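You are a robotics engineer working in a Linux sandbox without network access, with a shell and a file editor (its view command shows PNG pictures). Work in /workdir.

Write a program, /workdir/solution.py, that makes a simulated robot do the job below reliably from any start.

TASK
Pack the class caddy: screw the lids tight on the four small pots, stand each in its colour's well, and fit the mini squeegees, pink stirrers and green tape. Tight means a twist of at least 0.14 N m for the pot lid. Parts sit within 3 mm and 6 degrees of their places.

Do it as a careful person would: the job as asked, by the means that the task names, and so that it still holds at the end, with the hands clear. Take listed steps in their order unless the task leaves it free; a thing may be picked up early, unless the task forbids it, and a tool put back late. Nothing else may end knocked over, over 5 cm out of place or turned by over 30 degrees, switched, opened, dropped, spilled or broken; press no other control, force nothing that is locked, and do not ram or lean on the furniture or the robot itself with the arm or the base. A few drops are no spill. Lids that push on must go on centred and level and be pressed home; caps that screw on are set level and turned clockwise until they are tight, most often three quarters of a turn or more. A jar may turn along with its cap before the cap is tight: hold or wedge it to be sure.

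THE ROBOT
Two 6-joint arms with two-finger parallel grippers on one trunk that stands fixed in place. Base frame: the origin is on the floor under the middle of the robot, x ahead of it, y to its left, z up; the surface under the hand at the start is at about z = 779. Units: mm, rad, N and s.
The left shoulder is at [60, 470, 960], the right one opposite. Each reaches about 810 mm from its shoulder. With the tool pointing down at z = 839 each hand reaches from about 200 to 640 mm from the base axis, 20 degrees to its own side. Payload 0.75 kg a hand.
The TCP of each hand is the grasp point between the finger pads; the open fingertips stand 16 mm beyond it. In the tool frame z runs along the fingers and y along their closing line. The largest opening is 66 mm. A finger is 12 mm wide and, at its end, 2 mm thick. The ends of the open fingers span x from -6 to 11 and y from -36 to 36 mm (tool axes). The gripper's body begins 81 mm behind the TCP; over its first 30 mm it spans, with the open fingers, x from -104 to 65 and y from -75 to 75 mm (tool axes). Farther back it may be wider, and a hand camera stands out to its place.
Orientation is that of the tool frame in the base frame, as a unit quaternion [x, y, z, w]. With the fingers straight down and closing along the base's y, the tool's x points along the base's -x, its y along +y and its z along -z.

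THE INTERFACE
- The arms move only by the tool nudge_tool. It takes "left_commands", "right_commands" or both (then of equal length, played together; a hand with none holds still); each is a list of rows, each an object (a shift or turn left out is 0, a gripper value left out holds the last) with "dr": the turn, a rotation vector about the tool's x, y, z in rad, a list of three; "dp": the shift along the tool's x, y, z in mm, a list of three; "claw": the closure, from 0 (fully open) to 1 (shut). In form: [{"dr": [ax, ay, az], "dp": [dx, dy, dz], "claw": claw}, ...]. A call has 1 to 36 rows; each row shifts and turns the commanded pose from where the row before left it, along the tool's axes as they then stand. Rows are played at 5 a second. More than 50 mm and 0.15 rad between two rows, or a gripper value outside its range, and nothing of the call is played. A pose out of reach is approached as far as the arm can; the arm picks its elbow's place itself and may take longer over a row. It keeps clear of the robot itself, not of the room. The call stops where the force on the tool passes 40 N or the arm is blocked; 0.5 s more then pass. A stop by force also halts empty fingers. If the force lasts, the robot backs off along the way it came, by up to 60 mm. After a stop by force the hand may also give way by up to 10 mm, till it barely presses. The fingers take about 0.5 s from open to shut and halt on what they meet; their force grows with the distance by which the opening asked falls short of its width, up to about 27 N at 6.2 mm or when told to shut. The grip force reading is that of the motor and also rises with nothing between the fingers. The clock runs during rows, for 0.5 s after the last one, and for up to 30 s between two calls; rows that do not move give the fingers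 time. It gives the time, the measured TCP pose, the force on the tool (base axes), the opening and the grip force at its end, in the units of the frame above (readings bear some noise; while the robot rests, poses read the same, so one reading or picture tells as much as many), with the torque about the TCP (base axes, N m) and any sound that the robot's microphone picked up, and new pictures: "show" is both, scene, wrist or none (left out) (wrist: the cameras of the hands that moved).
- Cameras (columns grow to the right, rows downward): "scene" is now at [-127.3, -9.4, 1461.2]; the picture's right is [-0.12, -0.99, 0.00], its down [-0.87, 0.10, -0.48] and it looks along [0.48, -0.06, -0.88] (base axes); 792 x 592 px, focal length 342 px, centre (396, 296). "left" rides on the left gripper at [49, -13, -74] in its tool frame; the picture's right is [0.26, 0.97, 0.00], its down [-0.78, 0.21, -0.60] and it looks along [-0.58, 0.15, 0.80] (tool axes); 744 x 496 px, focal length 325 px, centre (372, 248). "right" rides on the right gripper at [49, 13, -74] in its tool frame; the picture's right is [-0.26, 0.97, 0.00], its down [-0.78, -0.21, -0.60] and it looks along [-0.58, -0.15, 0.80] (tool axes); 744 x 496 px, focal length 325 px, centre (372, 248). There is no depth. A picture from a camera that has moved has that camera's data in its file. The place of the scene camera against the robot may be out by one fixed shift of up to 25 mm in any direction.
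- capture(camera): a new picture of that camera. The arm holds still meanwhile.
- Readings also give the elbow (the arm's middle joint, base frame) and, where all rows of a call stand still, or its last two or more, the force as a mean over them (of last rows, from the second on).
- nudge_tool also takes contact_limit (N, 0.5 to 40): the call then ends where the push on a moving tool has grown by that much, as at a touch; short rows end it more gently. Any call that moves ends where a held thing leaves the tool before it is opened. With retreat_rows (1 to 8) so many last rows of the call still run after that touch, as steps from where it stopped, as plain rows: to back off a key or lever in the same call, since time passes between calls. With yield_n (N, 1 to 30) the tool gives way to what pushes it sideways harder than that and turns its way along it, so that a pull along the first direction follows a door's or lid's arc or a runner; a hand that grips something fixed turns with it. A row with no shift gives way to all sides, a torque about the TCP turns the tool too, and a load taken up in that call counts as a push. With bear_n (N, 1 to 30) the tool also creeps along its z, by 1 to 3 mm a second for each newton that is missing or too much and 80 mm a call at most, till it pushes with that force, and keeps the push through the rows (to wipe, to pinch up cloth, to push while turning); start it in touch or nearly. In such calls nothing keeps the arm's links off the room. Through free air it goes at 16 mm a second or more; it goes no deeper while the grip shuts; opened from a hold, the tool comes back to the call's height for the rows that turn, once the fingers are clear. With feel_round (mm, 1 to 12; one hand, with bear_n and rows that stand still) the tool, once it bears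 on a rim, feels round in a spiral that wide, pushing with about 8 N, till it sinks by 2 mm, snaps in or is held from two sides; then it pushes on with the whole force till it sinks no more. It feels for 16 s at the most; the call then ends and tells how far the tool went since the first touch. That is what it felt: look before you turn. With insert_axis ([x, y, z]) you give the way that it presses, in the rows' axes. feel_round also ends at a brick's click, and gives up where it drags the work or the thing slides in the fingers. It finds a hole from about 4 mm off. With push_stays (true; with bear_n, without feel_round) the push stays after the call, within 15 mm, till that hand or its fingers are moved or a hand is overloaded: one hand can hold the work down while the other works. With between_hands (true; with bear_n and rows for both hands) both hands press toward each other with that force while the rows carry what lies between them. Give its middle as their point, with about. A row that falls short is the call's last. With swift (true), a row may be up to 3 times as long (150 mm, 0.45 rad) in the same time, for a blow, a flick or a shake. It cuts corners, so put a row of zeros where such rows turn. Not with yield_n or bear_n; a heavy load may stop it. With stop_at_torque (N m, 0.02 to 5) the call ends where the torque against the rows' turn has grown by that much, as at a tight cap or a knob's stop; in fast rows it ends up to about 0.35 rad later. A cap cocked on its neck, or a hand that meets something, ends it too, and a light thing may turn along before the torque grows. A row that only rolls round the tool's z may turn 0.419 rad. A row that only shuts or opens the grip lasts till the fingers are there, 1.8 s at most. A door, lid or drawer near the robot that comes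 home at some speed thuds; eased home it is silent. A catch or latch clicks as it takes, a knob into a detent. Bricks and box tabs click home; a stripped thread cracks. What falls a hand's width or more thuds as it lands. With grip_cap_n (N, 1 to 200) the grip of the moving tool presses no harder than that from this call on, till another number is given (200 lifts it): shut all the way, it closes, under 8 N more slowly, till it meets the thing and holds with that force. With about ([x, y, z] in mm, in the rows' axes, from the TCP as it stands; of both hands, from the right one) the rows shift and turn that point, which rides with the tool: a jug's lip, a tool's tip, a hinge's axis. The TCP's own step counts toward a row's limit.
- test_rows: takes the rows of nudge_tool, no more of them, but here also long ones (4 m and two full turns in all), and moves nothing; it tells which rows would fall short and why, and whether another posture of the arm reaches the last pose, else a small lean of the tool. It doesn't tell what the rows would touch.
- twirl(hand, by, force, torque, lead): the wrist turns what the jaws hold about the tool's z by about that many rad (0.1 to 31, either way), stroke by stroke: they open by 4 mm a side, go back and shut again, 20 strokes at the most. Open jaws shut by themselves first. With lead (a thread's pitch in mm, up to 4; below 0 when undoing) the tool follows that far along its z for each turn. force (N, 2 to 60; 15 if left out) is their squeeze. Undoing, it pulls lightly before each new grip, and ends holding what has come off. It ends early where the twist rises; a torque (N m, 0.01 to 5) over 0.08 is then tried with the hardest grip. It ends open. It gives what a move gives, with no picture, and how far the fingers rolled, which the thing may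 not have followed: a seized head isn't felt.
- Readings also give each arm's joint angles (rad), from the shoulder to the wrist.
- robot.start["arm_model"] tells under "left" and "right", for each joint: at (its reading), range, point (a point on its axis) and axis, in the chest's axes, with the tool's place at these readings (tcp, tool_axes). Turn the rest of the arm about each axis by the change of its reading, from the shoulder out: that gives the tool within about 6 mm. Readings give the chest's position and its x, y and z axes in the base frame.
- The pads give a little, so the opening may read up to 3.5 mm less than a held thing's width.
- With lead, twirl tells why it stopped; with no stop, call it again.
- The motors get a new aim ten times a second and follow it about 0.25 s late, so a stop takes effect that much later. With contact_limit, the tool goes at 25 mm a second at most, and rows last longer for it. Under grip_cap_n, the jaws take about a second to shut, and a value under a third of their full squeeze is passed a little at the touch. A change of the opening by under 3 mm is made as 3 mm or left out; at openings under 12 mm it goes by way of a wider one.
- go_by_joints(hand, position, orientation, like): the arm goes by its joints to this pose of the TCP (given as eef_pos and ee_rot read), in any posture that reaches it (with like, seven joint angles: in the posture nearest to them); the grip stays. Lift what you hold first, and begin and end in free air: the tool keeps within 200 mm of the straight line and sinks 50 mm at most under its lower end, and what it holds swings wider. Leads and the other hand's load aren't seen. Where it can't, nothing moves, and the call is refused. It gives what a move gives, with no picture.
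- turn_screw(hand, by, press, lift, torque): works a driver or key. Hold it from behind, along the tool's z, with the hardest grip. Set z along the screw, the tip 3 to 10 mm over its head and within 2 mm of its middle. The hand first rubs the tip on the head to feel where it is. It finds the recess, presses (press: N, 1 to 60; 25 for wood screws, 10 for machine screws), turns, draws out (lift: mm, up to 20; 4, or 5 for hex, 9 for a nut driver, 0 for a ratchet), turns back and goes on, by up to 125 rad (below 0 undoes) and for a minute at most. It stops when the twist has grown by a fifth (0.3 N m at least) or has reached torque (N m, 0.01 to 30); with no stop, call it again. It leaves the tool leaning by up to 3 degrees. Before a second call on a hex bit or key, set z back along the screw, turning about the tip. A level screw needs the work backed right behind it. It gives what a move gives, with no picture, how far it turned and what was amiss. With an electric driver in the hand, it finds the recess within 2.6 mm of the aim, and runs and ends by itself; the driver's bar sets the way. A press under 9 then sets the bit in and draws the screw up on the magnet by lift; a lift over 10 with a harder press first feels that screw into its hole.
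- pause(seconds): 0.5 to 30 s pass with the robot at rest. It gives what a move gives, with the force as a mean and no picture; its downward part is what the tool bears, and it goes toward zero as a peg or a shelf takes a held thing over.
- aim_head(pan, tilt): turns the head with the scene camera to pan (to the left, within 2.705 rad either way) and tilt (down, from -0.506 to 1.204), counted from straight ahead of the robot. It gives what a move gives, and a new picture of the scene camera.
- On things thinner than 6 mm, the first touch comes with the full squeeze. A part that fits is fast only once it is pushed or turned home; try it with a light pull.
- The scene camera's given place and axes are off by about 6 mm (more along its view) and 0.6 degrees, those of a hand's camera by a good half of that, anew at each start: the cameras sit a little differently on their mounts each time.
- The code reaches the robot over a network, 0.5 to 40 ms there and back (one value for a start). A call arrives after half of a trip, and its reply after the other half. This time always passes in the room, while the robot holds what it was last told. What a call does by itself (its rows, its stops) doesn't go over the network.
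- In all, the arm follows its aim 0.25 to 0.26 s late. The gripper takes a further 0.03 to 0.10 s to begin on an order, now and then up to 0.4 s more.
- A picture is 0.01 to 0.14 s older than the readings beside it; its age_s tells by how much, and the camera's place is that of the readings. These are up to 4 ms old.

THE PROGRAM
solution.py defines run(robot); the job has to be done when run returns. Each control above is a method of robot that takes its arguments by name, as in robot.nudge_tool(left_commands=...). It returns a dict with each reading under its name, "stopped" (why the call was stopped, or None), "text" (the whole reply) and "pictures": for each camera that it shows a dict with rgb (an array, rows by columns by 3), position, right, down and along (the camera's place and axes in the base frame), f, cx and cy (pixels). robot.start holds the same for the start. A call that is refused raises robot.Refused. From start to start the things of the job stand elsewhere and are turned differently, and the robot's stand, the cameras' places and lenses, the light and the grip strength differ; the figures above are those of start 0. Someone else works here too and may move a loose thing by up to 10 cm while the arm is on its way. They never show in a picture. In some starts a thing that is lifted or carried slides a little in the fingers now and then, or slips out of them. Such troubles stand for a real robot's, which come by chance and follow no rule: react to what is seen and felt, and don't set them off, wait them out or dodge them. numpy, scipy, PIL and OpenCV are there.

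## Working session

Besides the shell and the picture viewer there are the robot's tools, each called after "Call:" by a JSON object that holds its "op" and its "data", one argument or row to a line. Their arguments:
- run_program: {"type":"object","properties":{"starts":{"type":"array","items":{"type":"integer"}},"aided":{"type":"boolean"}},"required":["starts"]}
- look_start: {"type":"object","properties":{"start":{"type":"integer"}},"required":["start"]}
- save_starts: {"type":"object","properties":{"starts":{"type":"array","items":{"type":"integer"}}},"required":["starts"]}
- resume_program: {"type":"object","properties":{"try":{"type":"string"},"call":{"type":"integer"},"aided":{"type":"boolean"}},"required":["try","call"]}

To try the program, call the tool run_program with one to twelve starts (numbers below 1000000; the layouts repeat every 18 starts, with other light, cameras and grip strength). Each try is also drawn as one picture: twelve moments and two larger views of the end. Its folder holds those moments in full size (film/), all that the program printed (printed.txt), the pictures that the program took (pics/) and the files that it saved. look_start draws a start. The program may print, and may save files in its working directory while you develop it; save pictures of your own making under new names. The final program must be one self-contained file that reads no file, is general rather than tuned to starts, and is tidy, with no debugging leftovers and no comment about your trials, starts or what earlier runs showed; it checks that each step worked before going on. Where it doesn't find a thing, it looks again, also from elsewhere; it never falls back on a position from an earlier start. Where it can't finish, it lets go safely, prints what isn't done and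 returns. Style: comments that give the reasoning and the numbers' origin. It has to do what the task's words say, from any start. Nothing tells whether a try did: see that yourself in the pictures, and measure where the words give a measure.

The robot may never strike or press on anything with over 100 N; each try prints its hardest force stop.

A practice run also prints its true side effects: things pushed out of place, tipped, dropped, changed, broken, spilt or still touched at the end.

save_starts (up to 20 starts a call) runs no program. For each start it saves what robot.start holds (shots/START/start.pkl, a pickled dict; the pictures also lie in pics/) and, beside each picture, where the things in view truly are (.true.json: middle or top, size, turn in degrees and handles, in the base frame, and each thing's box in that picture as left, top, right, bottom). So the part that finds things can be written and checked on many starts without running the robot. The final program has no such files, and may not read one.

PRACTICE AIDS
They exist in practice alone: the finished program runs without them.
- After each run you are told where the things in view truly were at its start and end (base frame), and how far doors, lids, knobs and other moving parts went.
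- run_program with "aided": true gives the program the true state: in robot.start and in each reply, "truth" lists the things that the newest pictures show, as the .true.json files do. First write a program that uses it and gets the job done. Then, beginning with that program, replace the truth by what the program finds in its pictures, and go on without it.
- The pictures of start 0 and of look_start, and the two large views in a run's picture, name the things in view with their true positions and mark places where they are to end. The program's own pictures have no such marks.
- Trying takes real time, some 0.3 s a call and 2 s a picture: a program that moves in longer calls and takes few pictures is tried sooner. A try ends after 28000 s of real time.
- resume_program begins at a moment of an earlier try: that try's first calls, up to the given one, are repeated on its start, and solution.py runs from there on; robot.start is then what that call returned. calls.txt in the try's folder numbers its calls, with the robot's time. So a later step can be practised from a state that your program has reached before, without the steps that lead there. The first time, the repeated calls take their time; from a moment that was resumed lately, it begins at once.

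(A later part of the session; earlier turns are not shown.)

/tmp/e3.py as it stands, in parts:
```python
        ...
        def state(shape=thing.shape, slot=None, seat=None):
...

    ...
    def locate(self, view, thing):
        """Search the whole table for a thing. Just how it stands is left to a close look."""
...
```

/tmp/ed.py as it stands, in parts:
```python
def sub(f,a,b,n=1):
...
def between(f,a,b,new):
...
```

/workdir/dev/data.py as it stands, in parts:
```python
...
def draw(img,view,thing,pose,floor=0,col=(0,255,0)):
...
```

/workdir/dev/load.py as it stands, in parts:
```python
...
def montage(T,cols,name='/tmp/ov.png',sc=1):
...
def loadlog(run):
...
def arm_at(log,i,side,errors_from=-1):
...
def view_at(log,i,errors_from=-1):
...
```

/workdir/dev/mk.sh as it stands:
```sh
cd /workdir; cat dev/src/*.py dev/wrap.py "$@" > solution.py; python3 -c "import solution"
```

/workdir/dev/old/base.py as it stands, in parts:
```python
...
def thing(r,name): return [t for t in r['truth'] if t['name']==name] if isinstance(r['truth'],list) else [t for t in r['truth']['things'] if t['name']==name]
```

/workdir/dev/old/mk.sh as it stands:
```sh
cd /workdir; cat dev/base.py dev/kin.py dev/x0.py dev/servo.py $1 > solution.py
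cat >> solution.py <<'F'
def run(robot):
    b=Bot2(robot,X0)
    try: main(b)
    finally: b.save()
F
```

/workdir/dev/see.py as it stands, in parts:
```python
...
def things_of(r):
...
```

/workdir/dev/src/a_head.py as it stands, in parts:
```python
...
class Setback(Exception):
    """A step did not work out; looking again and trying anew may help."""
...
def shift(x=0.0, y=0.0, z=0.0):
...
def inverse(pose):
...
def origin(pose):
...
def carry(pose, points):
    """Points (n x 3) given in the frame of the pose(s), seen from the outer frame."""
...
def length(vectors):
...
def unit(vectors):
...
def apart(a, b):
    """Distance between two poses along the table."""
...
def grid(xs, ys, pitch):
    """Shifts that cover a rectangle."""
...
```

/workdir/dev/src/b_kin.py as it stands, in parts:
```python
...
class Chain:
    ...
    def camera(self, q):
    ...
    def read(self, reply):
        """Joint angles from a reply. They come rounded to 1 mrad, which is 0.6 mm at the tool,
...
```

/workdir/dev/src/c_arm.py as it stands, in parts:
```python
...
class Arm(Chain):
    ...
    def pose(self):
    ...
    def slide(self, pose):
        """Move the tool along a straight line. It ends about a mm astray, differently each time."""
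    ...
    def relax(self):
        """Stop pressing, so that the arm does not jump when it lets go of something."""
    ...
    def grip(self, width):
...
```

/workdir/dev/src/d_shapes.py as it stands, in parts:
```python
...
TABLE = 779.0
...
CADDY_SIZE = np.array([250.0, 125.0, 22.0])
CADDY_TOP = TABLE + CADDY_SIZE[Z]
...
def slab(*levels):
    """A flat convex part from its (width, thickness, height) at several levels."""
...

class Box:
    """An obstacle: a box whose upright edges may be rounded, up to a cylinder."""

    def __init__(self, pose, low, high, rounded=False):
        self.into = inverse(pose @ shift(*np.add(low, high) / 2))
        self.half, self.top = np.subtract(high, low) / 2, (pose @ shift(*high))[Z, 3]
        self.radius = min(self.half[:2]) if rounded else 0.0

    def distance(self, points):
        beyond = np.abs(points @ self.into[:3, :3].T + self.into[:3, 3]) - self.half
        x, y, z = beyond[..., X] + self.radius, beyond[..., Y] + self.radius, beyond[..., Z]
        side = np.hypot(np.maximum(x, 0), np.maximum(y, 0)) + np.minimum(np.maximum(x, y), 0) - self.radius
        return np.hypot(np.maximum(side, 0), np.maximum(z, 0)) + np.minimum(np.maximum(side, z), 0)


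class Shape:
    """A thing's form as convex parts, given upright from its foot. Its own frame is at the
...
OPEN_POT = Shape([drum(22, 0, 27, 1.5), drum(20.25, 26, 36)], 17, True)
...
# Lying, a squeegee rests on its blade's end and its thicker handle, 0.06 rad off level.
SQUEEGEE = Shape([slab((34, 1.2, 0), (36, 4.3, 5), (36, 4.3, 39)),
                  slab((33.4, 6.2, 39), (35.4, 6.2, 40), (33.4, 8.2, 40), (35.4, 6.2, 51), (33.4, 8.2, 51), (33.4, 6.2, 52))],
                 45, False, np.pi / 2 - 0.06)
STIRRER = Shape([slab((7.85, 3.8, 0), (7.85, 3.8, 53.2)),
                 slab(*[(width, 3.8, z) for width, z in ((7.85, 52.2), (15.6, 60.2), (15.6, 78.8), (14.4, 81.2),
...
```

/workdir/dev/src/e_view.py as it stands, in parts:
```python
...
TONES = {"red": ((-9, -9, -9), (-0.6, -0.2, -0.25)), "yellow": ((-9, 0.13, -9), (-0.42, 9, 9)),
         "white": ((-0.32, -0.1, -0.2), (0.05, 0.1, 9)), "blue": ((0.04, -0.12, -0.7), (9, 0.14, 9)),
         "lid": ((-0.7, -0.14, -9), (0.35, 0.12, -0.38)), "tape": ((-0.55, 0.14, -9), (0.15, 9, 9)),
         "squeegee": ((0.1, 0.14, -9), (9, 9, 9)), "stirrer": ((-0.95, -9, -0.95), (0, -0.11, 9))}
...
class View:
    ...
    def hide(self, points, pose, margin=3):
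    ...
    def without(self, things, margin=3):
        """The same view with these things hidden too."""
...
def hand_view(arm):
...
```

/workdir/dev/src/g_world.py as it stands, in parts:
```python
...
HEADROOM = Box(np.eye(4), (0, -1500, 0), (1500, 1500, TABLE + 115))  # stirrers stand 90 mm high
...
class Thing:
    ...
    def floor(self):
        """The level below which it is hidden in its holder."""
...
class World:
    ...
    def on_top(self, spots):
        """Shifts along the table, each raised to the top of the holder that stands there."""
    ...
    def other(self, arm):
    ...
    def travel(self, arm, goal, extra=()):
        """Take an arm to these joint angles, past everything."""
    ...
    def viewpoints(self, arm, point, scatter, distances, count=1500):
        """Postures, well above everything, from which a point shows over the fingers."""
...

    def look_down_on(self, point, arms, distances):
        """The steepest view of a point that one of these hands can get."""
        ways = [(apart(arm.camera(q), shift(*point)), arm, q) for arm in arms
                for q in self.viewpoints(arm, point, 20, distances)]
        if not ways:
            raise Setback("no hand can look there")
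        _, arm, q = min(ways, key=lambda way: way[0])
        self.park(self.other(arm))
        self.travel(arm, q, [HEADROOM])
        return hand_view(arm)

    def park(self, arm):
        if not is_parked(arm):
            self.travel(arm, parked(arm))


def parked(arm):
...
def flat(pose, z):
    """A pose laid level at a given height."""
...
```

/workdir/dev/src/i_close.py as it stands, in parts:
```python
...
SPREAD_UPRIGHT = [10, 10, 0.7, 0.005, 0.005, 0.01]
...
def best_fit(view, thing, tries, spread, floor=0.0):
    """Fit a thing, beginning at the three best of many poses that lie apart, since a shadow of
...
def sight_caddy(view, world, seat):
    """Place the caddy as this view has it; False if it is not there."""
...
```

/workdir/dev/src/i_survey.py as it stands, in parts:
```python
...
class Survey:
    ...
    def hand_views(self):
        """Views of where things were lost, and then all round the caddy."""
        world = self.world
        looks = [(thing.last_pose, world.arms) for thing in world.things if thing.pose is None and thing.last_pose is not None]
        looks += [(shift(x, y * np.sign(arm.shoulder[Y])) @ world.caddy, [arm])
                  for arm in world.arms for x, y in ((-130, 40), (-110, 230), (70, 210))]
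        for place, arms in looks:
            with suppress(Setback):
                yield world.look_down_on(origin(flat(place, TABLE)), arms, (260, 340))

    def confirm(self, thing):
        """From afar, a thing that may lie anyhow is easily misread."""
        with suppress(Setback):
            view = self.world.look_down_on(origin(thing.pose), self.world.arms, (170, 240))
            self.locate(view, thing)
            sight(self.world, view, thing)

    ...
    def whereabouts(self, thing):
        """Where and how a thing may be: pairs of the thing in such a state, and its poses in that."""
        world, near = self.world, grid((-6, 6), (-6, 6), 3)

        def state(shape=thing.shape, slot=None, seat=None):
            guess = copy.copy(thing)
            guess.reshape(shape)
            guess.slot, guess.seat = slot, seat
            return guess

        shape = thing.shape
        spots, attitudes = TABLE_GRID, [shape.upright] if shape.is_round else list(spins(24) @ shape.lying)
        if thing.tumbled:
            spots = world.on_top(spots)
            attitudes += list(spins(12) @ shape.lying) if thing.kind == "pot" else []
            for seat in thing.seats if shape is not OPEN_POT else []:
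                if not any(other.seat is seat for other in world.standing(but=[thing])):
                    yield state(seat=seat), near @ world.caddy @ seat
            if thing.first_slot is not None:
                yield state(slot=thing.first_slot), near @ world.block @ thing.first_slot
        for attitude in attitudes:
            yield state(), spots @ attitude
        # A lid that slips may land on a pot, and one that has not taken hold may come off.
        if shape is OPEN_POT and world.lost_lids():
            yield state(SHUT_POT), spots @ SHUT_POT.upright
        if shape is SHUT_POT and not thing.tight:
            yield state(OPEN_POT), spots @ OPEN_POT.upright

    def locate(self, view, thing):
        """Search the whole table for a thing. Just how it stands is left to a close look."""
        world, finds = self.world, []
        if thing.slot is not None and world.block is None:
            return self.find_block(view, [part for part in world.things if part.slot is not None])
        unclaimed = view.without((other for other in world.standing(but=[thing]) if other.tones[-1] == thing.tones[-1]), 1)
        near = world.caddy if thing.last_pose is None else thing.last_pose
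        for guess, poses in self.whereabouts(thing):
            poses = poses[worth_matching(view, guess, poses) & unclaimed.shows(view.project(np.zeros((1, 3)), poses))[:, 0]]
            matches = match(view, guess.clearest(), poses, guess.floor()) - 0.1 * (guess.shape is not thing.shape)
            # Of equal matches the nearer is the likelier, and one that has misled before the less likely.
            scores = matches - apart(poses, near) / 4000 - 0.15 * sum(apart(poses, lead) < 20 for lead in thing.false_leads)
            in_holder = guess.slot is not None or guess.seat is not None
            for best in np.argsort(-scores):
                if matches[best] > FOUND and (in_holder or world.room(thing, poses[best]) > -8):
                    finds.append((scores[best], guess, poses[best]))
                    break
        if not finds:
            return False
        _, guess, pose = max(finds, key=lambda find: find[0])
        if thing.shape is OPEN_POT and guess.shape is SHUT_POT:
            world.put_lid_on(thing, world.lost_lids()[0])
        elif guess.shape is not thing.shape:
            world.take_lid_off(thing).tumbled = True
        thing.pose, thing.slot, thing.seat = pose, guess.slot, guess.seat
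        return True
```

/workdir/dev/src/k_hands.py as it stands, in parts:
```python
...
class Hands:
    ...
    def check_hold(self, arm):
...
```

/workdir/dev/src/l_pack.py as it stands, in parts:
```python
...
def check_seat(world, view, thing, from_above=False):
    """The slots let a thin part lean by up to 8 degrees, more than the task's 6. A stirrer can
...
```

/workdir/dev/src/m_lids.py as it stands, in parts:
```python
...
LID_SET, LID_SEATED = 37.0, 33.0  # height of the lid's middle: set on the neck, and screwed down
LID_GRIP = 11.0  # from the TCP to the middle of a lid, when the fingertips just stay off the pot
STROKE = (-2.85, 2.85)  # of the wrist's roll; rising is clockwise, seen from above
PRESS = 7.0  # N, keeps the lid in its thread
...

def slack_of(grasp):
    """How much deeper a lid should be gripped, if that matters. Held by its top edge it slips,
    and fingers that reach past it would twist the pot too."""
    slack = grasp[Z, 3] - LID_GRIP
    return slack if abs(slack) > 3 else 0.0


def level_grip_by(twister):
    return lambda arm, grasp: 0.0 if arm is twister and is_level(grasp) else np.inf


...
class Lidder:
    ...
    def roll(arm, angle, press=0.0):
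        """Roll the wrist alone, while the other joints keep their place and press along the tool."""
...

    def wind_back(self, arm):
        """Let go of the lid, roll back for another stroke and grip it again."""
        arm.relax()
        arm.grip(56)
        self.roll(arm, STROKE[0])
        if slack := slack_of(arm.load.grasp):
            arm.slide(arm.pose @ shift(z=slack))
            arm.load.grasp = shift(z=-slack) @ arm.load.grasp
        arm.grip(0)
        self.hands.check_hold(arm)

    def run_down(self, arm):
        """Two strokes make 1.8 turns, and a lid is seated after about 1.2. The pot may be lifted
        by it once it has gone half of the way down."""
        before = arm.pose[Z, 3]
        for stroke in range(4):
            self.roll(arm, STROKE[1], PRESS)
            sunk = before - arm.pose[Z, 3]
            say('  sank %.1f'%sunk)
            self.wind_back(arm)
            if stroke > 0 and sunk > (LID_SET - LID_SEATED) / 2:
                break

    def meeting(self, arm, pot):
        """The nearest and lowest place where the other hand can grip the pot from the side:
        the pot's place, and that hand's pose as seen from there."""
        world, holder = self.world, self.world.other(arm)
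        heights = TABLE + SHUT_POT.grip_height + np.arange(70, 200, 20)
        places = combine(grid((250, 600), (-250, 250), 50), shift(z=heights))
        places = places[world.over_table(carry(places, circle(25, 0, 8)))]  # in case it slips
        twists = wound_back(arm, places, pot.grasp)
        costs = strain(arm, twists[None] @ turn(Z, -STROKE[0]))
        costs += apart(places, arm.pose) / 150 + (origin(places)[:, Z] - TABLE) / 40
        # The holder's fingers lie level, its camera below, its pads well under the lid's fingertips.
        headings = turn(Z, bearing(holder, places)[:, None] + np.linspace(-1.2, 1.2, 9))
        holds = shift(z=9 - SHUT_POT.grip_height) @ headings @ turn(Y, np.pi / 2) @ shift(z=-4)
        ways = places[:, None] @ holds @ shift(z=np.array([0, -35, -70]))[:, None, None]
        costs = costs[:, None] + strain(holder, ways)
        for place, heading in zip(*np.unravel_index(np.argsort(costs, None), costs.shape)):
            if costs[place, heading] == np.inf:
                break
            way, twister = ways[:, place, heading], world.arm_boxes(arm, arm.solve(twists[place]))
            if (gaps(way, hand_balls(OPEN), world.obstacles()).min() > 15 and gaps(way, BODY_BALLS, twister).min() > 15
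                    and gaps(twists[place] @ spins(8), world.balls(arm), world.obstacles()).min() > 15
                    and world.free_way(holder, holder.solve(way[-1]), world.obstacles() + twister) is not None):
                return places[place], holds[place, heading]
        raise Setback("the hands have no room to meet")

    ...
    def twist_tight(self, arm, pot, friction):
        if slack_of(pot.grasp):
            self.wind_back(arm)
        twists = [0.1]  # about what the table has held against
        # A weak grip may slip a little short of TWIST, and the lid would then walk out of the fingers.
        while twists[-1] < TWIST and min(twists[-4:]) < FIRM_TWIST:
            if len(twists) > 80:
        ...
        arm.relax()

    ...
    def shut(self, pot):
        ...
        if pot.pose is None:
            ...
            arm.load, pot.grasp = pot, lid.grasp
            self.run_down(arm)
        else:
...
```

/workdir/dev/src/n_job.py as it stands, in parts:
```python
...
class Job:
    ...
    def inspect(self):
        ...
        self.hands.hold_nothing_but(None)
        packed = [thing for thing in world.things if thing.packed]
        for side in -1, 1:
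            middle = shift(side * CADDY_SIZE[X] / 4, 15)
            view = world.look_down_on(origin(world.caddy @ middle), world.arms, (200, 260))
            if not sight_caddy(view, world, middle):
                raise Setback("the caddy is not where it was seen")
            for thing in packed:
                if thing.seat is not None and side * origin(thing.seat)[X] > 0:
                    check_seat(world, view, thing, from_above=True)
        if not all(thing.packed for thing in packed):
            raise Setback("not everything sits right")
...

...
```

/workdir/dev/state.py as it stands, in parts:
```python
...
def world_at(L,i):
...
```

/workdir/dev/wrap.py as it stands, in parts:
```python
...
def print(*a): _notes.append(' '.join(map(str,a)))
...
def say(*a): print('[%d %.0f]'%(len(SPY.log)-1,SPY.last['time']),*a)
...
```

```bash
cd /workdir; cat /tmp/ed.py; cat > /tmp/e1.py <<'EOF'
exec(open('/tmp/ed.py').read())
sub('d_shapes','''class Box:
    """An obstacle''','''def rounded_slab(width, thickness, low, high, radius):
    corners = slab(*[(width - 2 * radius, thickness - 2 * radius, z) for z in (low + radius, high - radius)])
    ways = np.sign(corners - corners.mean(0))[:, None] * unit(np.array(list(np.ndindex(2, 2, 2))[1:]))
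    return np.vstack(corners[:, None] + radius * ways)


class Box:
    """An obstacle''')
between('d_shapes','SQUEEGEE = Shape(','STIRRER = Shape(','''SQUEEGEE = Shape([slab((34, 1.2, 0), (36, 4.3, 5), (36, 4.3, 39)), rounded_slab(36, 9, 39, 52, 2)],
                 45, False, np.pi / 2 - 0.06)
''')
EOF
python3 /tmp/e1.py; tail -12 dev/src/d_shapes.py
cat > /tmp/t29.py <<'EOF'
exec(open('/workdir/dev/state.py').read())
import sys,glob,pickle
rows=[]
for run in sorted(sum([glob.glob('/workdir/runs/'+g) for g in sys.argv[1].split(',')],[])):
    run=run.split('/')[-1]
    try: L=loadlog(run)
    except Exception: continue
    for i,r in enumerate(L):
        if r['name']!='capture' or 'world' not in r or r['stack'][-2] not in('set_lid','seize'): continue
        T=things_of(r);pot=T[2]
        if pot.pose is None or pot.shape is not OPEN_POT or pot.grasp is not None: continue
        a,v=view_at(L,i)
        if apart(a.pose,pot.pose)>65 or apart(a.pose,pot.pose)>min(apart(a.pose,t.pose) for t in T if t.pose is not None and t.grasp is None and t.kind in('pot','lid')): continue
        tr=[x for x in r['truth'] if 'white paste' in x['name']]
        if not tr or length(tr[0]['centre'][:2]-origin(pot.pose)[:2])>15: continue
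        for t in T:
            if t.grasp is not None: v.hide(t.shape.points,a.pose@t.grasp)
        v=v.without(o for o in T if o is not pot and o.pose is not None and o.grasp is None and length(origin(o.pose)-origin(v.camera))<length(origin(pot.pose)-origin(v.camera)))
        out=[]
        for b in 0.05,0.10,0.15,0.25:
            TONES['white']=((-0.32,-0.1,-0.2),(b,0.1,9));v.likenesses={}
            fs=[best_fit(v,pot,grid((-24,24),(-24,24),3)@flat(pot.pose@pot.shape.middle,0)@pot.shape.upright,SPREAD_UPRIGHT,fl) for fl in(0,TABLE+5)]
            fs=[f for f in fs if f]
            f=max(fs,key=lambda f:f.support) if fs else None
            out+=[f.support,length(origin(f.pose)[:2]-tr[0]['centre'][:2])] if f else [0,-1]
        if out[0]<0.85: print(run,i,r['stack'][-2],np.array(out),flush=True)
        rows.append(out)
print(len(rows),np.mean(rows,0))
EOF
(python3 /tmp/t29.py '043_*,042_*,037_*,036_*' >/tmp/o1 & python3 /tmp/t29.py '040_*,039_*,038_*,035_*' > /tmp/o2; wait); cat /tmp/o1 /tmp/o2
```

```text
def sub(f,a,b,n=1):
    p='/workdir/dev/src/'+f.replace('.py','')+'.py';s=open(p).read();assert a in s,(f,a);s=s.replace(a,b) if n==0 else s.replace(a,b,n);open(p,'w').write(s)
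def between(f,a,b,new):
    p='/workdir/dev/src/'+f.replace('.py','')+'.py';s=open(p).read();i=s.index(a);j=s.index(b,i) if b else len(s);open(p,'w').write(s[:i]+new+s[j:])
LID = Shape([drum(22.7, 0, 12, 0.8)], 6, True)
OPEN_POT = Shape([drum(22, 0, 27, 1.5), drum(20.25, 26, 36)], 17, True)
SHUT_POT = Shape([drum(22, 0, 27, 1.5), drum(22.7, 27, 39, 0.8)], 33, True)
TAPE = Shape([drum(20.6, 0, 15)], 7.5, True)
CADDY = Shape([slab((*CADDY_SIZE[:2], 0), CADDY_SIZE)], CADDY_SIZE[Z], False)
PEG_SHAPE = Shape([drum(PEG_RADIUS, 0, PEG_HEIGHT)], 10, True)
# Lying, a squeegee rests on its blade's end and its thicker handle, 0.06 rad off level.
SQUEEGEE = Shape([slab((34, 1.2, 0), (36, 4.3, 5), (36, 4.3, 39)), rounded_slab(36, 9, 39, 52, 2)],
                 45, False, np.pi / 2 - 0.06)
STIRRER = Shape([slab((7.85, 3.8, 0), (7.85, 3.8, 53.2)),
                 slab(*[(width, 3.8, z) for width, z in ((7.85, 52.2), (15.6, 60.2), (15.6, 78.8), (14.4, 81.2),
                                                         (11, 83.2), (6, 84.5), (0.5, 85))])], 69, False)
042_start1 139 set_lid [ 0 -1  0 -1  0 -1  0 -1]
042_start1 179 set_lid [ 0 -1  0 -1  0 -1  0 -1]
042_start1 185 set_lid [ 0 -1  0 -1  0 -1  0 -1]
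042_start1 191 set_lid [ 0 -1  0 -1  0 -1  0 -1]
042_start1 197 set_lid [ 0 -1  0 -1  0 -1  0 -1]
042_start1 203 set_lid [ 0 -1  0 -1  0 -1  0 -1]
042_start1 209 set_lid [ 0 -1  0 -1  0 -1  0 -1]
042_start1 215 set_lid [ 0 -1  0 -1  0 -1  0 -1]
042_start1 221 set_lid [ 0 -1  0 -1  0 -1  0 -1]
042_start1 227 set_lid [ 0 -1  0 -1  0 -1  0 -1]
042_start1 233 set_lid [ 0 -1  0 -1  0 -1  0 -1]
042_start1 239 set_lid [ 0 -1  0 -1  0 -1  0 -1]
042_start11 217 seize [0.85 2.   0.85 2.01 0.85 2.01 0.85 2.01]
042_start11 262 set_lid [0.82 1.23 0.82 1.23 0.82 1.23 0.82 1.23]
043_start47 234 set_lid [ 0.   -1.    1.    2.37  0.95  2.35  0.95  2.35]
043_start47 315 set_lid [ 0.   -1.    0.89  2.35  0.89  2.35  0.89  2.35]
36 [0.57 1.3  0.62 1.49 0.62 1.48 0.62 1.48]
038_start10 375 set_lid [0.7  4.82 0.7  4.82 0.7  4.82 0.7  4.82]
038_start11 229 set_lid [0.85 1.64 0.85 1.64 0.85 1.64 0.85 1.64]
038_start7 239 set_lid [0.47 4.13 0.95 4.43 0.95 4.43 0.95 4.43]
040_start4 230 set_lid [ 0.   -1.    0.99  2.11  0.97  2.14  0.97  2.15]
040_start5 198 set_lid [0.84 7.74 0.91 7.75 0.91 7.76 0.91 7.76]
25 [0.87 4.12 0.93 4.26 0.93 4.26 0.93 4.26]
```

```bash
cd /workdir; cat > /tmp/e2.py <<'EOF'
exec(open('/tmp/ed.py').read())
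sub('e_view','"white": ((-0.32, -0.1, -0.2), (0.05, 0.1, 9))','"white": ((-0.32, -0.1, -0.2), (0.11, 0.1, 9))')
between('g_world','    def look_down_on(','    def park(self','''    def look_down_on(self, things, arms, distances):
        """The steepest view that one of these hands can get, with all these poses in the band
        of its picture that lies above the fingers and what they hold."""
        points, ways = origin(np.array(things)), []
        for arm in arms:
            q = self.viewpoints(arm, points.mean(0), 40, distances, 3000)
            seen = carry(inverse(arm.camera(q)), points)
            rows = seen[..., Y] / seen[..., Z]  # in focal lengths below the picture's middle
            astray = np.maximum(np.abs(rows + 0.52) - (0.15 if arm.load is None else 0.03), 0).max(1)
            ways += zip(apart(arm.camera(q), shift(*points.mean(0))) + 1000 * astray, itertools.repeat(arm), q)
        if not ways:
            raise Setback("no hand can look there")
        _, arm, q = min(ways, key=lambda way: way[0])
        self.park(self.other(arm))
        self.travel(arm, q, [HEADROOM])
        view = hand_view(arm)
        if arm.load is not None:
            view.hide(arm.load.shape.points, arm.pose @ arm.load.grasp)
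        return view

''')
sub('g_world','def look_down_on(self, things, arms','def look_down_on(self, poses, arms')
sub('g_world','origin(np.array(things)), []','origin(np.array(poses)), []')
sub('i_survey','world.look_down_on(origin(flat(place, TABLE)), arms, (260, 340))','world.look_down_on([flat(place, TABLE)], arms, (260, 340))')
sub('i_survey','''            view = self.world.look_down_on(origin(thing.pose), self.world.arms, (170, 240))
            self.locate(view, thing)
''','''            view = self.world.look_down_on([thing.pose], self.world.arms, (170, 240))
            self.locate(view, thing)
''')
sub('i_survey','''        near = world.caddy if thing.last_pose is None else thing.last_pose
''','''        near = next(pose for pose in (thing.pose, thing.last_pose, world.caddy) if pose is not None)
''')
sub('i_survey','''            # Of equal matches the nearer is the likelier, and one that has misled before the less likely.
            scores = matches - apart(poses, near) / 4000 - 0.15 * sum(apart(poses, lead) < 20 for lead in thing.false_leads)
''','''            # Of equal matches the nearer is the likelier, and one that has misled before the less likely.
            # Most likely is one that another view has just shown at the same place.
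            scores = matches - apart(poses, near) / 4000 + 0.3 * (apart(poses, near) < 20) * (near is thing.pose)
            scores -= 0.15 * sum(apart(poses, lead) < 20 for lead in thing.false_leads)
''')
sub('i_survey','''            spots = world.on_top(spots)
''','''            spots = spots if shape is OPEN_POT else world.on_top(spots)  # an empty well looks like an open pot
''')
EOF
python3 /tmp/e2.py; grep -n "seen" runs/0{38,39,40,43}_*/notes.txt | cut -c1-150
```

```text
runs/038_start10/notes.txt:10:shut the yellow pot for packing: the lid is not where it was seen
runs/038_start10/notes.txt:16:shut the yellow pot for packing: the yellow pot is not where it was seen
runs/038_start10/notes.txt:36:shut the white pot for packing: the lid is not where it was seen
runs/038_start10/notes.txt:44:shut the white pot for packing: the lid is not where it was seen
runs/038_start10/notes.txt:127:inspect the caddy: the squeegee is not where it was seen
runs/038_start13/notes.txt:14:shut the yellow pot for packing: the yellow pot is not where it was seen
runs/038_start13/notes.txt:50:shut the blue pot for packing: the lid is not where it was seen
runs/038_start13/notes.txt:68:fit a white pot at +30 mm: the white pot is not where it was seen
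runs/038_start13/notes.txt:165:fit a white pot at +30 mm: the white pot is not where it was seen
runs/038_start13/notes.txt:168:fit a white pot at +30 mm: the white pot is not where it was seen
runs/038_start14/notes.txt:69:fit a tape at +15 mm: the tape is not where it was seen
runs/038_start7/notes.txt:21:shut the white pot for packing: the white pot is not where it was seen
runs/038_start7/notes.txt:26:shut the white pot for packing: the white pot is not where it was seen
runs/038_start7/notes.txt:44:shut the blue pot for packing: the lid is not where it was seen
runs/038_start7/notes.txt:68:shut the blue pot for packing: the lid is not where it was seen
runs/039_start10/notes.txt:5:shut the red pot for packing: the lid is not where it was seen
runs/039_start13/notes.txt:7:shut the red pot for packing: the red pot is not where it was seen
runs/039_start13/notes.txt:85:shut the blue pot for packing: the blue pot is not where it was seen
runs/039_start13/notes.txt:166:shut the red pot for packing: the red pot is not where it was seen
runs/040_start16/notes.txt:15:shut the white pot for packing: the lid is not where it was seen
runs/040_start17/notes.txt:10:shut the yellow pot for packing: the lid is not where it was seen
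runs/040_start4/notes.txt:10:shut the yellow pot for packing: the yellow pot is not where it was seen
runs/043_start42/notes.txt:250:inspect the caddy: the stirrer is not where it was seen
runs/043_start44/notes.txt:5:shut the red pot for packing: the lid is not where it was seen
runs/043_start47/notes.txt:17:shut the white pot for packing: the white pot is not where it was seen
runs/043_start47/notes.txt:20:shut the white pot for packing: the white pot is not where it was seen
runs/043_start47/notes.txt:25:shut the white pot for packing: the white pot is not where it was seen
runs/043_start47/notes.txt:33:shut the white pot for packing: the white pot is not where it was seen
runs/043_start47/notes.txt:38:shut the white pot for packing: the white pot is not where it was seen
runs/043_start50/notes.txt:61:fit a squeegee at -45 mm: the squeegee is not where it was seen
```

```bash
cd /workdir; cat > /tmp/e3.py <<'EOF'
exec(open('/tmp/ed.py').read())
sub('i_survey','''        near = next(pose for pose in (thing.pose, thing.last_pose, world.caddy) if pose is not None)
''','''        near = world.caddy if thing.last_pose is None else thing.last_pose
''')
between('i_survey','            # Most likely is one','            in_holder = guess','''            scores = matches - apart(poses, near) / 4000 - 0.15 * sum(apart(poses, lead) < 20 for lead in thing.false_leads)
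            if thing.pose is not None:  # another view has just shown it there
                scores += 0.3 * (apart(poses, thing.pose) < 20)
''')
sub('g_world','(0.15 if arm.load is None else 0.03)','(0.19 if arm.load is None else 0.03)')
between('n_job','        packed = [thing for thing in world.things if thing.packed]','        if not all(thing.packed','''        packed = [thing for thing in world.things if thing.packed]
        for side in -1, 1:
            half = [thing for thing in packed if thing.seat is not None and side * origin(thing.seat)[X] > 0]
            middle = shift(side * CADDY_SIZE[X] / 4, 15)
            view = world.look_down_on([world.caddy @ middle] + [thing.pose for thing in half], world.arms, (200, 280))
            if not sight_caddy(view, world, middle):
                raise Setback("the caddy is not where it was seen")
            for thing in half:
                check_seat(world, view, thing, from_above=True)
''')
EOF
python3 /tmp/e3.py; cat > /tmp/t30.py <<'EOF'
exec(open('/workdir/dev/state.py').read())
for run in sorted(glob.glob('/workdir/runs/04[03]_*')):
    L=loadlog(run);w=world_at(L,len(L)-1);o=[]
    for a in w.arms: a.q=parked(a)
    for side in -1,1:
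        half=[t for t in w.things if t.seat is not None and side*origin(t.seat)[X]>0]
        middle=shift(side*CADDY_SIZE[X]/4,15);poses=[w.caddy@middle]+[t.pose for t in half]
        got=[]
        w.park=lambda a:None
        def trav(arm,q,extra): got.append((arm,q));raise Setback()
        w.travel=trav;t0=time.time()
        try: w.look_down_on(poses,w.arms,(200,280))
        except Setback: pass
        arm,q=got[0];P=origin(np.array(poses));seen=carry(inverse(arm.camera(q)),P)
        o.append('%s off %3.0f h %3.0f rows %.2f..%.2f cols %.2f..%.2f'%(arm.side[0],apart(arm.camera(q),shift(*P.mean(0))),arm.camera(q)[Z,3]-CADDY_TOP,(seen[:,1]/seen[:,2]).min(),(seen[:,1]/seen[:,2]).max(),(seen[:,0]/seen[:,2]).min(),(seen[:,0]/seen[:,2]).max()))
    print(run[14:],' | '.join(o),'%.1fs'%(time.time()-t0))
EOF
python3 /tmp/t30.py
for x in "040_start16 lid" "040_start17 lid" "040_start4 yellow" "043_start44 lid" "043_start50 squeegee"; do set -- $x; grep -A1 "not where" runs/$1/notes.txt | grep SETBACK; done
```

```text
040_start10 l off  14 h 239 rows -0.69..-0.35 cols -0.24..0.17 | r off  52 h 284 rows -0.73..-0.33 cols -0.19..0.17 0.2s
040_start13 l off  17 h 239 rows -0.71..-0.35 cols -0.25..0.13 | r off   5 h 286 rows -0.75..-0.27 cols -0.09..0.30 0.1s
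040_start15 l off  26 h 249 rows -0.68..-0.32 cols -0.14..0.20 | r off  50 h 284 rows -0.73..-0.33 cols -0.20..0.17 0.1s
040_start16 l off  10 h 220 rows -0.68..-0.32 cols -0.17..0.28 | r off  54 h 284 rows -0.73..-0.33 cols -0.18..0.19 0.2s
040_start17 l off  14 h 239 rows -0.69..-0.35 cols -0.24..0.16 | r off  51 h 284 rows -0.73..-0.32 cols -0.19..0.16 0.2s
040_start4 r off  53 h 277 rows -0.65..-0.35 cols -0.14..0.16 | r off   5 h 286 rows -0.74..-0.29 cols -0.09..0.28 0.2s
040_start5 l off  11 h 220 rows -0.71..-0.34 cols -0.17..0.26 | l off  22 h 272 rows -0.74..-0.28 cols -0.07..0.26 0.2s
040_start9 l off  27 h 248 rows -0.67..-0.32 cols -0.13..0.22 | r off  51 h 284 rows -0.73..-0.33 cols -0.20..0.18 0.2s
043_start36 l off  16 h 239 rows -0.68..-0.34 cols -0.25..0.16 | r off  18 h 280 rows -0.75..-0.30 cols -0.20..0.12 0.2s
043_start37 l off  20 h 266 rows -0.61..-0.32 cols -0.09..0.27 | r off  16 h 270 rows -0.73..-0.29 cols -0.16..0.16 0.2s
043_start38 l off  11 h 220 rows -0.68..-0.32 cols -0.17..0.29 | r off  53 h 284 rows -0.73..-0.33 cols -0.20..0.19 0.2s
043_start39 r off  52 h 278 rows -0.68..-0.33 cols -0.16..0.16 | r off  13 h 270 rows -0.75..-0.30 cols -0.18..0.16 0.2s
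043_start42 l off  14 h 239 rows -0.70..-0.36 cols -0.23..0.16 | r off 103 h 247 rows -0.68..-0.35 cols -0.26..0.10 0.2s
043_start43 l off  60 h 247 rows -0.67..-0.34 cols -0.18..0.19 | r off  25 h 265 rows -0.76..-0.27 cols -0.31..0.17 0.2s
043_start44 l off  68 h 254 rows -0.66..-0.34 cols -0.19..0.13 | r off  27 h 265 rows -0.75..-0.27 cols -0.31..0.17 0.2s
043_start47 l off   5 h 219 rows -0.76..-0.31 cols -0.10..0.43 | r off  38 h 251 rows -0.67..-0.33 cols -0.12..0.30 0.2s
043_start48 r off  18 h 264 rows -0.68..-0.33 cols -0.13..0.20 | r off  49 h 284 rows -0.71..-0.33 cols -0.07..0.24 0.2s
043_start50 l off  16 h 239 rows -0.69..-0.35 cols -0.25..0.14 | r off   6 h 286 rows -0.70..-0.28 cols -0.08..0.31 0.2s
[220 385] SETBACK ['set_lid', 'bring', 'pick', 'seize', 'sight']
[117 221] SETBACK ['set_lid', 'bring', 'pick', 'seize', 'sight']
[129 226] SETBACK ['prepare', 'bring', 'pick', 'seize', 'sight']
[85 150] SETBACK ['set_lid', 'bring', 'pick', 'seize', 'sight']
[544 802] SETBACK ['__init__', 'fetch', 'bring', 'pick', 'seize', 'sight']
```

```bash
cd /workdir; cat > /tmp/t31.py <<'EOF'
exec(open('/workdir/dev/state.py').read())
ims=[]
for run,i,key in ('040_start16',220,'lid'),('040_start17',117,'lid'),('040_start4',129,'yellow'),('043_start44',85,'lid'),('043_start50',544,'mini sq'):
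    L=loadlog(run);r=L[i];a,v=view_at(L,i);img=v.rgb.copy()
    for t in things_of(r):
        if t.grasp is None and t.pose is not None and carry(inverse(v.camera)@t.pose,np.zeros((1,3)))[0,2]>40: draw(img,v,t,t.pose,t.floor(),(0,255,255))
    cv2.putText(img,run,(3,14),0,0.5,(255,255,255));ims.append(img)
montage(ims,3,sc=0.8)
EOF
python3 /tmp/t31.py
```

```text
(no output)
```

View /tmp/ov.png

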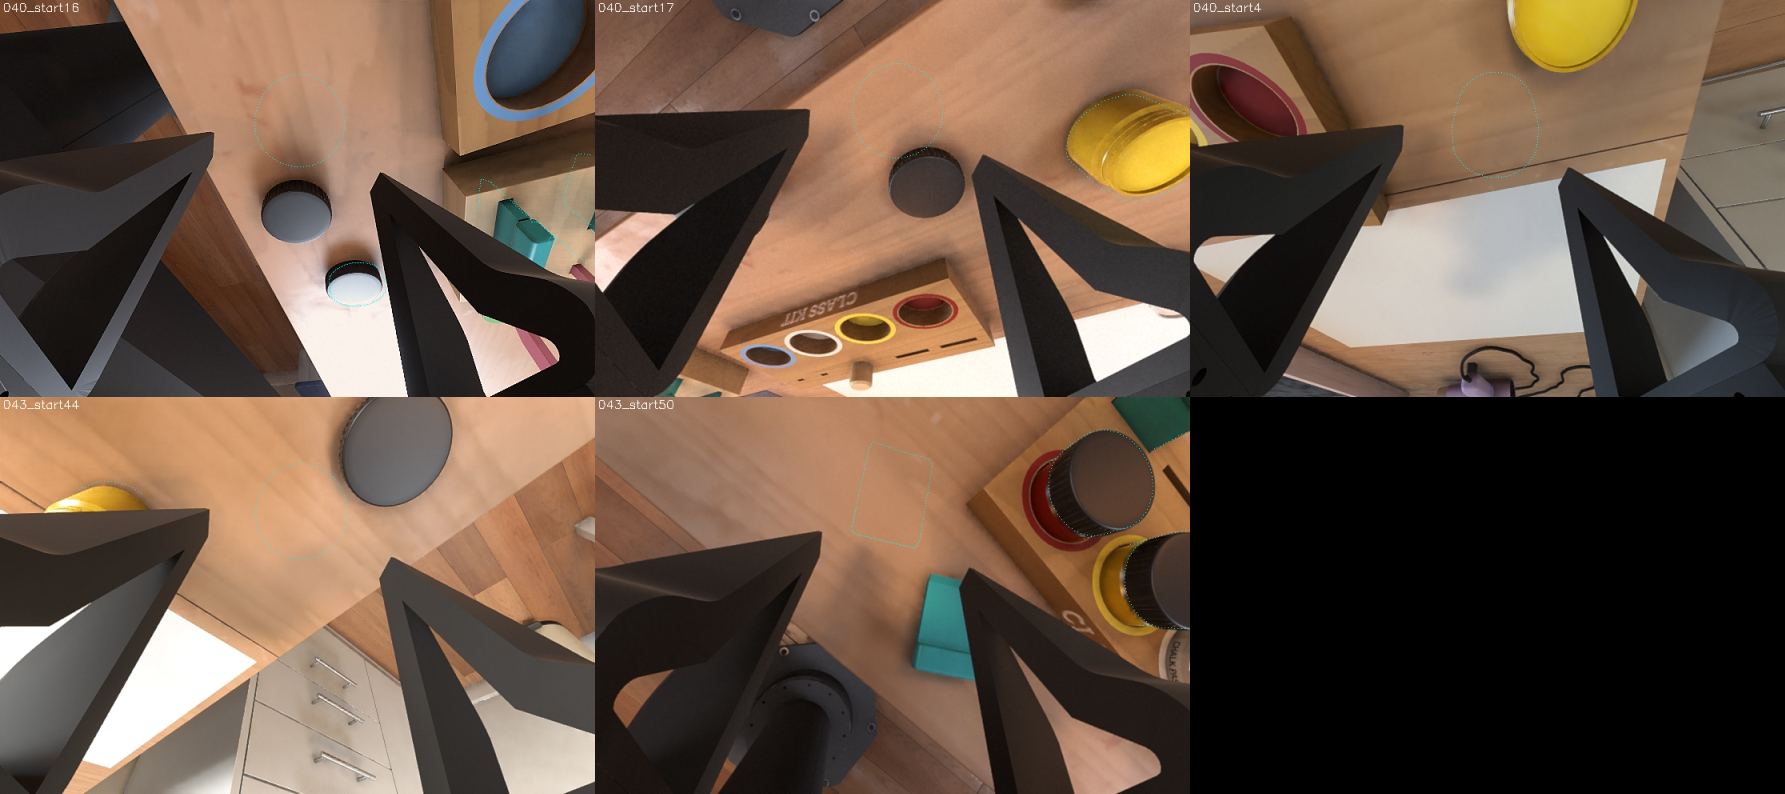

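```bash
cd /workdir; sed -n '/shut the blue/,/fit a red/p' runs/043_start39/notes.txt | cut -c1-200; cat dev/trace.py | head -30; python3 dev/trace.py 043_start39 342 366 | cut -c1-250
```

```text
[286 444] shut the blue pot for packing
[338 519]   set [0.09 0.48 1.12] grasp [ 0.78 -0.01 12.48] -0.01
[339 523]   sank 3.0
[344 534]   sank 0.8
[349 545]   sank -2.6
[354 557]   sank -2.5
shut the blue pot for packing: the blue pot is not in the left hand
[358 564] SETBACK ['run_down', 'wind_back', 'check_hold']
[365 570] shut the blue pot for packing
[369 588]   tumbled blue pot [(np.float64(1.0), array([556., 183., 813.]), np.float64(0.0)), (np.float64(1.0), array([556., 183., 813.]), np.float64(0.0))]
[372 593]   tumbled blue pot [(np.float64(0.95), array([555., 183., 814.]), np.float64(0.0)), (np.float64(0.95), array([555., 183., 814.]), np.float64(0.0))]
[392 619]   twists [0.17 0.22 0.31] friction 0.03
[404 637] fit a red pot at -90 mm
# trace.py run a b : calibrated tool pose, aim lead, force
exec(open('/workdir/dev/load.py').read())
L=loadlog(sys.argv[1])
for i in range(int(sys.argv[2]),int(sys.argv[3])+1):
    r=L[i];sides=[k[:-9] for k in r['args'] if k.endswith('commands')]
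    if not sides: print(i,r['name'],'.'.join(r['stack'][-3:]));continue
    s=sides[0];a=arm_at(L,i,s);n=L[min(i+1,len(L)-1)]['arms'][s];aq=r['arms'][s]['aim_q']
    print(i,s[0],'.'.join(r['stack'][-5:-2])[-24:],r['args'][s+'_commands'],origin(a.pose).round(1),'lead',((aq-a.q)*1000).round().astype(int),'F',np.array(r[s+'_force']).round().astype(int),'w',a.width)
342 l run_down.wind_back.roll 17 [527.9 151.4 830.5] lead [  0 -25  -2  -1  -8 -10] F [-9  6 -2] w 55.6
343 l shut.run_down.wind_back 2 [528.1 151.3 830.7] lead [  0 -25   0  -2  -9 -10] F [-10   6  -1] w 44.2
344 l shut.run_down.roll 17 [532.5 158.  828.9] lead [-14   5  11  -5   0  12] F [-8  7  9] w 44.2
345 l run_down.wind_back.relax 1 [532.5 157.9 829.8] lead [  0 -25  -6   0  -2  -9] F [-12   6   0] w 44.2
346 l shut.run_down.wind_back 2 [532.9 157.7 830.2] lead [  0 -25  -4   0  -2  -9] F [ 7 -4  0] w 56.4
347 l run_down.wind_back.roll 17 [534.3 157.5 834. ] lead [  0 -25   5  -3 -10  -3] F [-6  3 -1] w 56.4
348 l shut.run_down.wind_back 2 [534.5 157.2 834. ] lead [  0 -25   5  -3  -9  -3] F [10 -6  1] w 43.9
349 l shut.run_down.roll 17 [535.8 161.2 832.2] lead [-7  7  8 -4 -2 10] F [-8  5 12] w 43.9
350 l run_down.wind_back.relax 1 [535.5 161.  832.5] lead [  1 -28  -2  -1  -7  -5] F [ 4 -2 -2] w 43.9
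351 l shut.run_down.wind_back 2 [535.4 161.1 832.7] lead [  1 -28  -2   0  -7  -5] F [-8  4 -3] w 55.9
352 l run_down.wind_back.roll 17 [535.6 161.3 833.7] lead [  0 -26  -4  -1  -5  -7] F [-10   6  -3] w 55.9
353 l shut.run_down.wind_back 2 [535.7 161.  834.3] lead [  0 -26  -2  -1  -5  -7] F [ 9 -6  0] w 43.9
354 l shut.run_down.roll 17 [541.7 168.3 832.2] lead [-15   1  18  -7   0  12] F [10 -5 14] w 43.9
355 l run_down.wind_back.relax 1 [540.7 168.7 832.6] lead [  1 -24  -9   0  -5  -3] F [-5  3  1] w 43.9
356 l shut.run_down.wind_back 2 [542.  168.3 832.8] lead [  1 -25  -7  -2   0  -3] F [ 7 -4  0] w 55.9
357 l run_down.wind_back.roll 17 [542.8 168.6 834.4] lead [  0 -25  -4  -4  -3  -7] F [ 8 -4  1] w 55.9
358 l shut.run_down.wind_back 2 [542.4 167.1 835.2] lead [  3 -23  -4  -4  -1  -5] F [2 0 0] w 0.0
359 r run.work.attempt 1 [ 361.2 -410.6 1071.6] lead [ -3  -7 -14  -1   4  -1] F [0 0 0] w 52.8
360 go_by_joints attempt.back_off.agree_on_aim
361 l run.work.attempt 1 [542.4 167.1 835.3] lead [  3 -23  -4  -4  -1  -5] F [ 2 -1  0] w 0.0
362 l attempt.back_off.relax 1 [542.4 166.9 835.9] lead [  0 -26  -5   0  -2   0] F [-11   6  -2] w 0.0
363 l work.attempt.back_off 2 [542.7 166.7 836.3] lead [  0 -26  -4   0  -2   0] F [-6  3 -2] w 6.0
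364 l back_off.slide.follow 5 [542.1 165.  886.4] lead [ -2 -43  -9   0  -3  -1] F [ 2 -1 -6] w 6.0
365 go_by_joints attempt.back_off.agree_on_aim
366 l park.travel.follow 19 [ 364.  412. 1074.] lead [  1 -25   3   3   2   0] F [10 -1  4] w 6.0
```

```bash
cd /workdir; cat > /tmp/t32.py <<'EOF'
exec(open('/workdir/dev/load.py').read())
for run in sorted(glob.glob('/workdir/runs/04[03]_*')):
    L=loadlog(run);out=[]
    for i,r in enumerate(L):
        if r['name']=='nudge_tool' and r['stack'][-4:-2]==['run_down','roll']:
            s=[k[:-9] for k in r['args'] if k.endswith('commands')][0]
            z=lambda j:arm_at(L,j,s).pose[Z,3]
            j=i+1
            while L[j]['stack'][-3]!='wind_back' or j<i+3: j+=1
            first=L[i-1]['stack'][-3]!='wind_back'
            out.append(('| ' if first else '')+'%.1f/%+.1f'%(z(i-1)-z(i),z(j)-z(i)))
    print(run[14:],*out)
EOF
python3 /tmp/t32.py
```

```text
040_start10 | 2.7/+1.5 0.7/+0.4 0.4/+0.9 1.3/+1.8 | 2.7/+0.5 3.1/+0.9 | 2.3/+0.6 2.3/+1.2 | 2.3/+0.8 1.5/+1.0
040_start13 | 2.5/+0.4 1.4/+0.9 | 2.8/+1.1 4.0/+0.4 | 2.8/+0.6 1.3/+0.9 | 2.8/+2.1 3.0/+2.0
040_start15 | 2.8/+1.4 1.7/+1.0 | 2.5/+0.8 2.0/+0.7 | 2.5/+0.8 2.0/+0.7 | 2.5/+1.3 1.4/+1.8
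040_start16 | 2.6/+0.5 0.8/+0.4 | 2.8/-5.0 2.7/+0.3 | 2.4/+0.2 1.4/+0.7 | 2.9/+0.4 1.8/+0.4
040_start17 | 2.5/+0.7 2.4/+1.1 | 2.5/+0.8 2.3/+0.6 | 2.6/+1.0 1.6/+1.3 | 2.9/-5.2 1.0/+2.9
040_start4 | 3.0/+0.7 1.5/+0.8 | 2.8/+1.0 1.3/-0.8 | 2.6/+0.4 2.3/+0.7 | 2.6/+0.8 2.5/+0.9
040_start5 | 2.8/+0.7 1.0/+0.5 | 2.6/+0.6 2.4/-0.1 | 2.8/+0.1 1.4/+0.4 | 2.6/+0.6 1.6/+0.6
040_start9 | 2.8/+0.8 2.6/+0.5 | 2.7/+0.4 3.9/+1.4 | 2.7/+0.6 3.2/+0.5 | 2.7/+0.5 1.1/+0.6
043_start36 | 2.6/+0.4 3.1/+0.8 | 2.5/+0.7 3.2/+0.7 | 2.3/+0.5 1.7/+0.4 | 2.9/+1.0 3.8/+1.0
043_start37 | 3.2/+0.8 4.0/+0.8 | 2.7/+0.6 2.3/+0.8 | 2.8/+0.4 2.5/+0.9 | 2.6/+1.9 3.7/+1.3
043_start38 | 2.7/-0.0 5.6/-3.0 | 2.5/+2.6 2.4/+1.4 | 2.8/-3.0 2.3/+0.6 | 2.8/+1.1 2.9/+0.9
043_start39 | 2.9/+0.5 2.2/+0.9 | 2.7/+1.0 1.1/+1.9 | 2.7/+1.1 1.2/+0.6 | 3.0/+4.1 1.9/+5.2 1.8/+2.1 2.1/+3.0
043_start42 | 2.5/+1.0 2.0/+0.9 | 2.7/+2.1 4.1/+1.8 | 3.3/-4.7 1.4/+0.9 | 2.5/+0.8 4.1/+1.5
043_start43 | 3.0/+0.5 3.0/+0.0 | 2.7/+0.5 1.5/+0.6 | 2.1/+0.6 1.1/+0.4 | 2.9/+0.2 2.4/+1.4
043_start44 | 2.7/+0.4 4.1/+0.4 | 2.8/+0.3 1.3/+0.7 | 2.6/-0.9 1.6/+0.8 | 2.9/-0.1 2.1/+1.1
043_start47 | 2.9/+1.0 5.0/+1.2 | 2.8/+0.8 3.6/+0.4 | 2.5/+1.6 3.5/-0.8
043_start48 | 2.6/+0.9 3.0/+1.0 | 2.5/+2.5 1.6/+5.3 0.8/-0.2 1.2/-0.5 | 2.6/+0.7 1.3/+0.6 | 2.5/+1.8 0.9/+0.6 0.7/+2.9 1.1/-2.2
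043_start50 | 3.3/+1.2 2.9/+1.9 | 2.7/+1.1 3.0/+1.9 | 2.7/+1.2 1.4/+0.9 | 2.8/+1.0 1.5/+1.2
```

```bash
cd /workdir; cat > /tmp/e4.py <<'EOF'
exec(open('/tmp/ed.py').read())
between('m_lids','def slack_of(','def level_grip_by','''def slack_of(depth):
    """How much deeper a lid should be gripped, if that matters. Held by its top edge it slips,
    and fingers that reach past it would twist the pot too."""
    return depth - LID_GRIP if abs(depth - LID_GRIP) > 3 else 0.0


''')
between('m_lids','    def wind_back(','    def meeting(','''    def wind_back(self, arm):
        """Let go of the lid, roll back for another stroke and grip it again. The arm may creep by
        several mm as its wrist rolls, so it is the lid's height that is kept in mind."""
        pot = arm.load
        arm.relax()
        height = (arm.pose @ pot.grasp)[Z, 3]
        arm.grip(56)
        self.roll(arm, STROKE[0])
        if slack := slack_of(arm.pose[Z, 3] - height):
            arm.slide(arm.pose @ shift(z=slack))
        pot.grasp = shift(z=arm.pose[Z, 3] - height - pot.grasp[Z, 3]) @ pot.grasp
        arm.grip(0)
        self.hands.check_hold(arm)

    def run_down(self, arm, pot):
        """Two strokes make 1.8 turns, and a lid is seated after about 1.2. The pot may be lifted
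        by it once it has gone half of the way down."""
        before = arm.pose @ pot.grasp
        for stroke in range(4):
            self.roll(arm, STROKE[1], PRESS)
            sunk = (before - arm.pose @ pot.grasp)[Z, 3]
            say('  sank %.1f'%sunk,'depth %.1f'%pot.grasp[Z,3])
            self.wind_back(arm)
            if stroke > 0 and sunk > (LID_SET - LID_SEATED) / 2:
                break

''')
sub('m_lids','if slack_of(pot.grasp):','if slack_of(pot.grasp[Z, 3]):')
sub('m_lids','self.run_down(arm)','self.run_down(arm, pot)')
EOF
python3 /tmp/e4.py; sh dev/mk.sh
```

```text
(no output)
```

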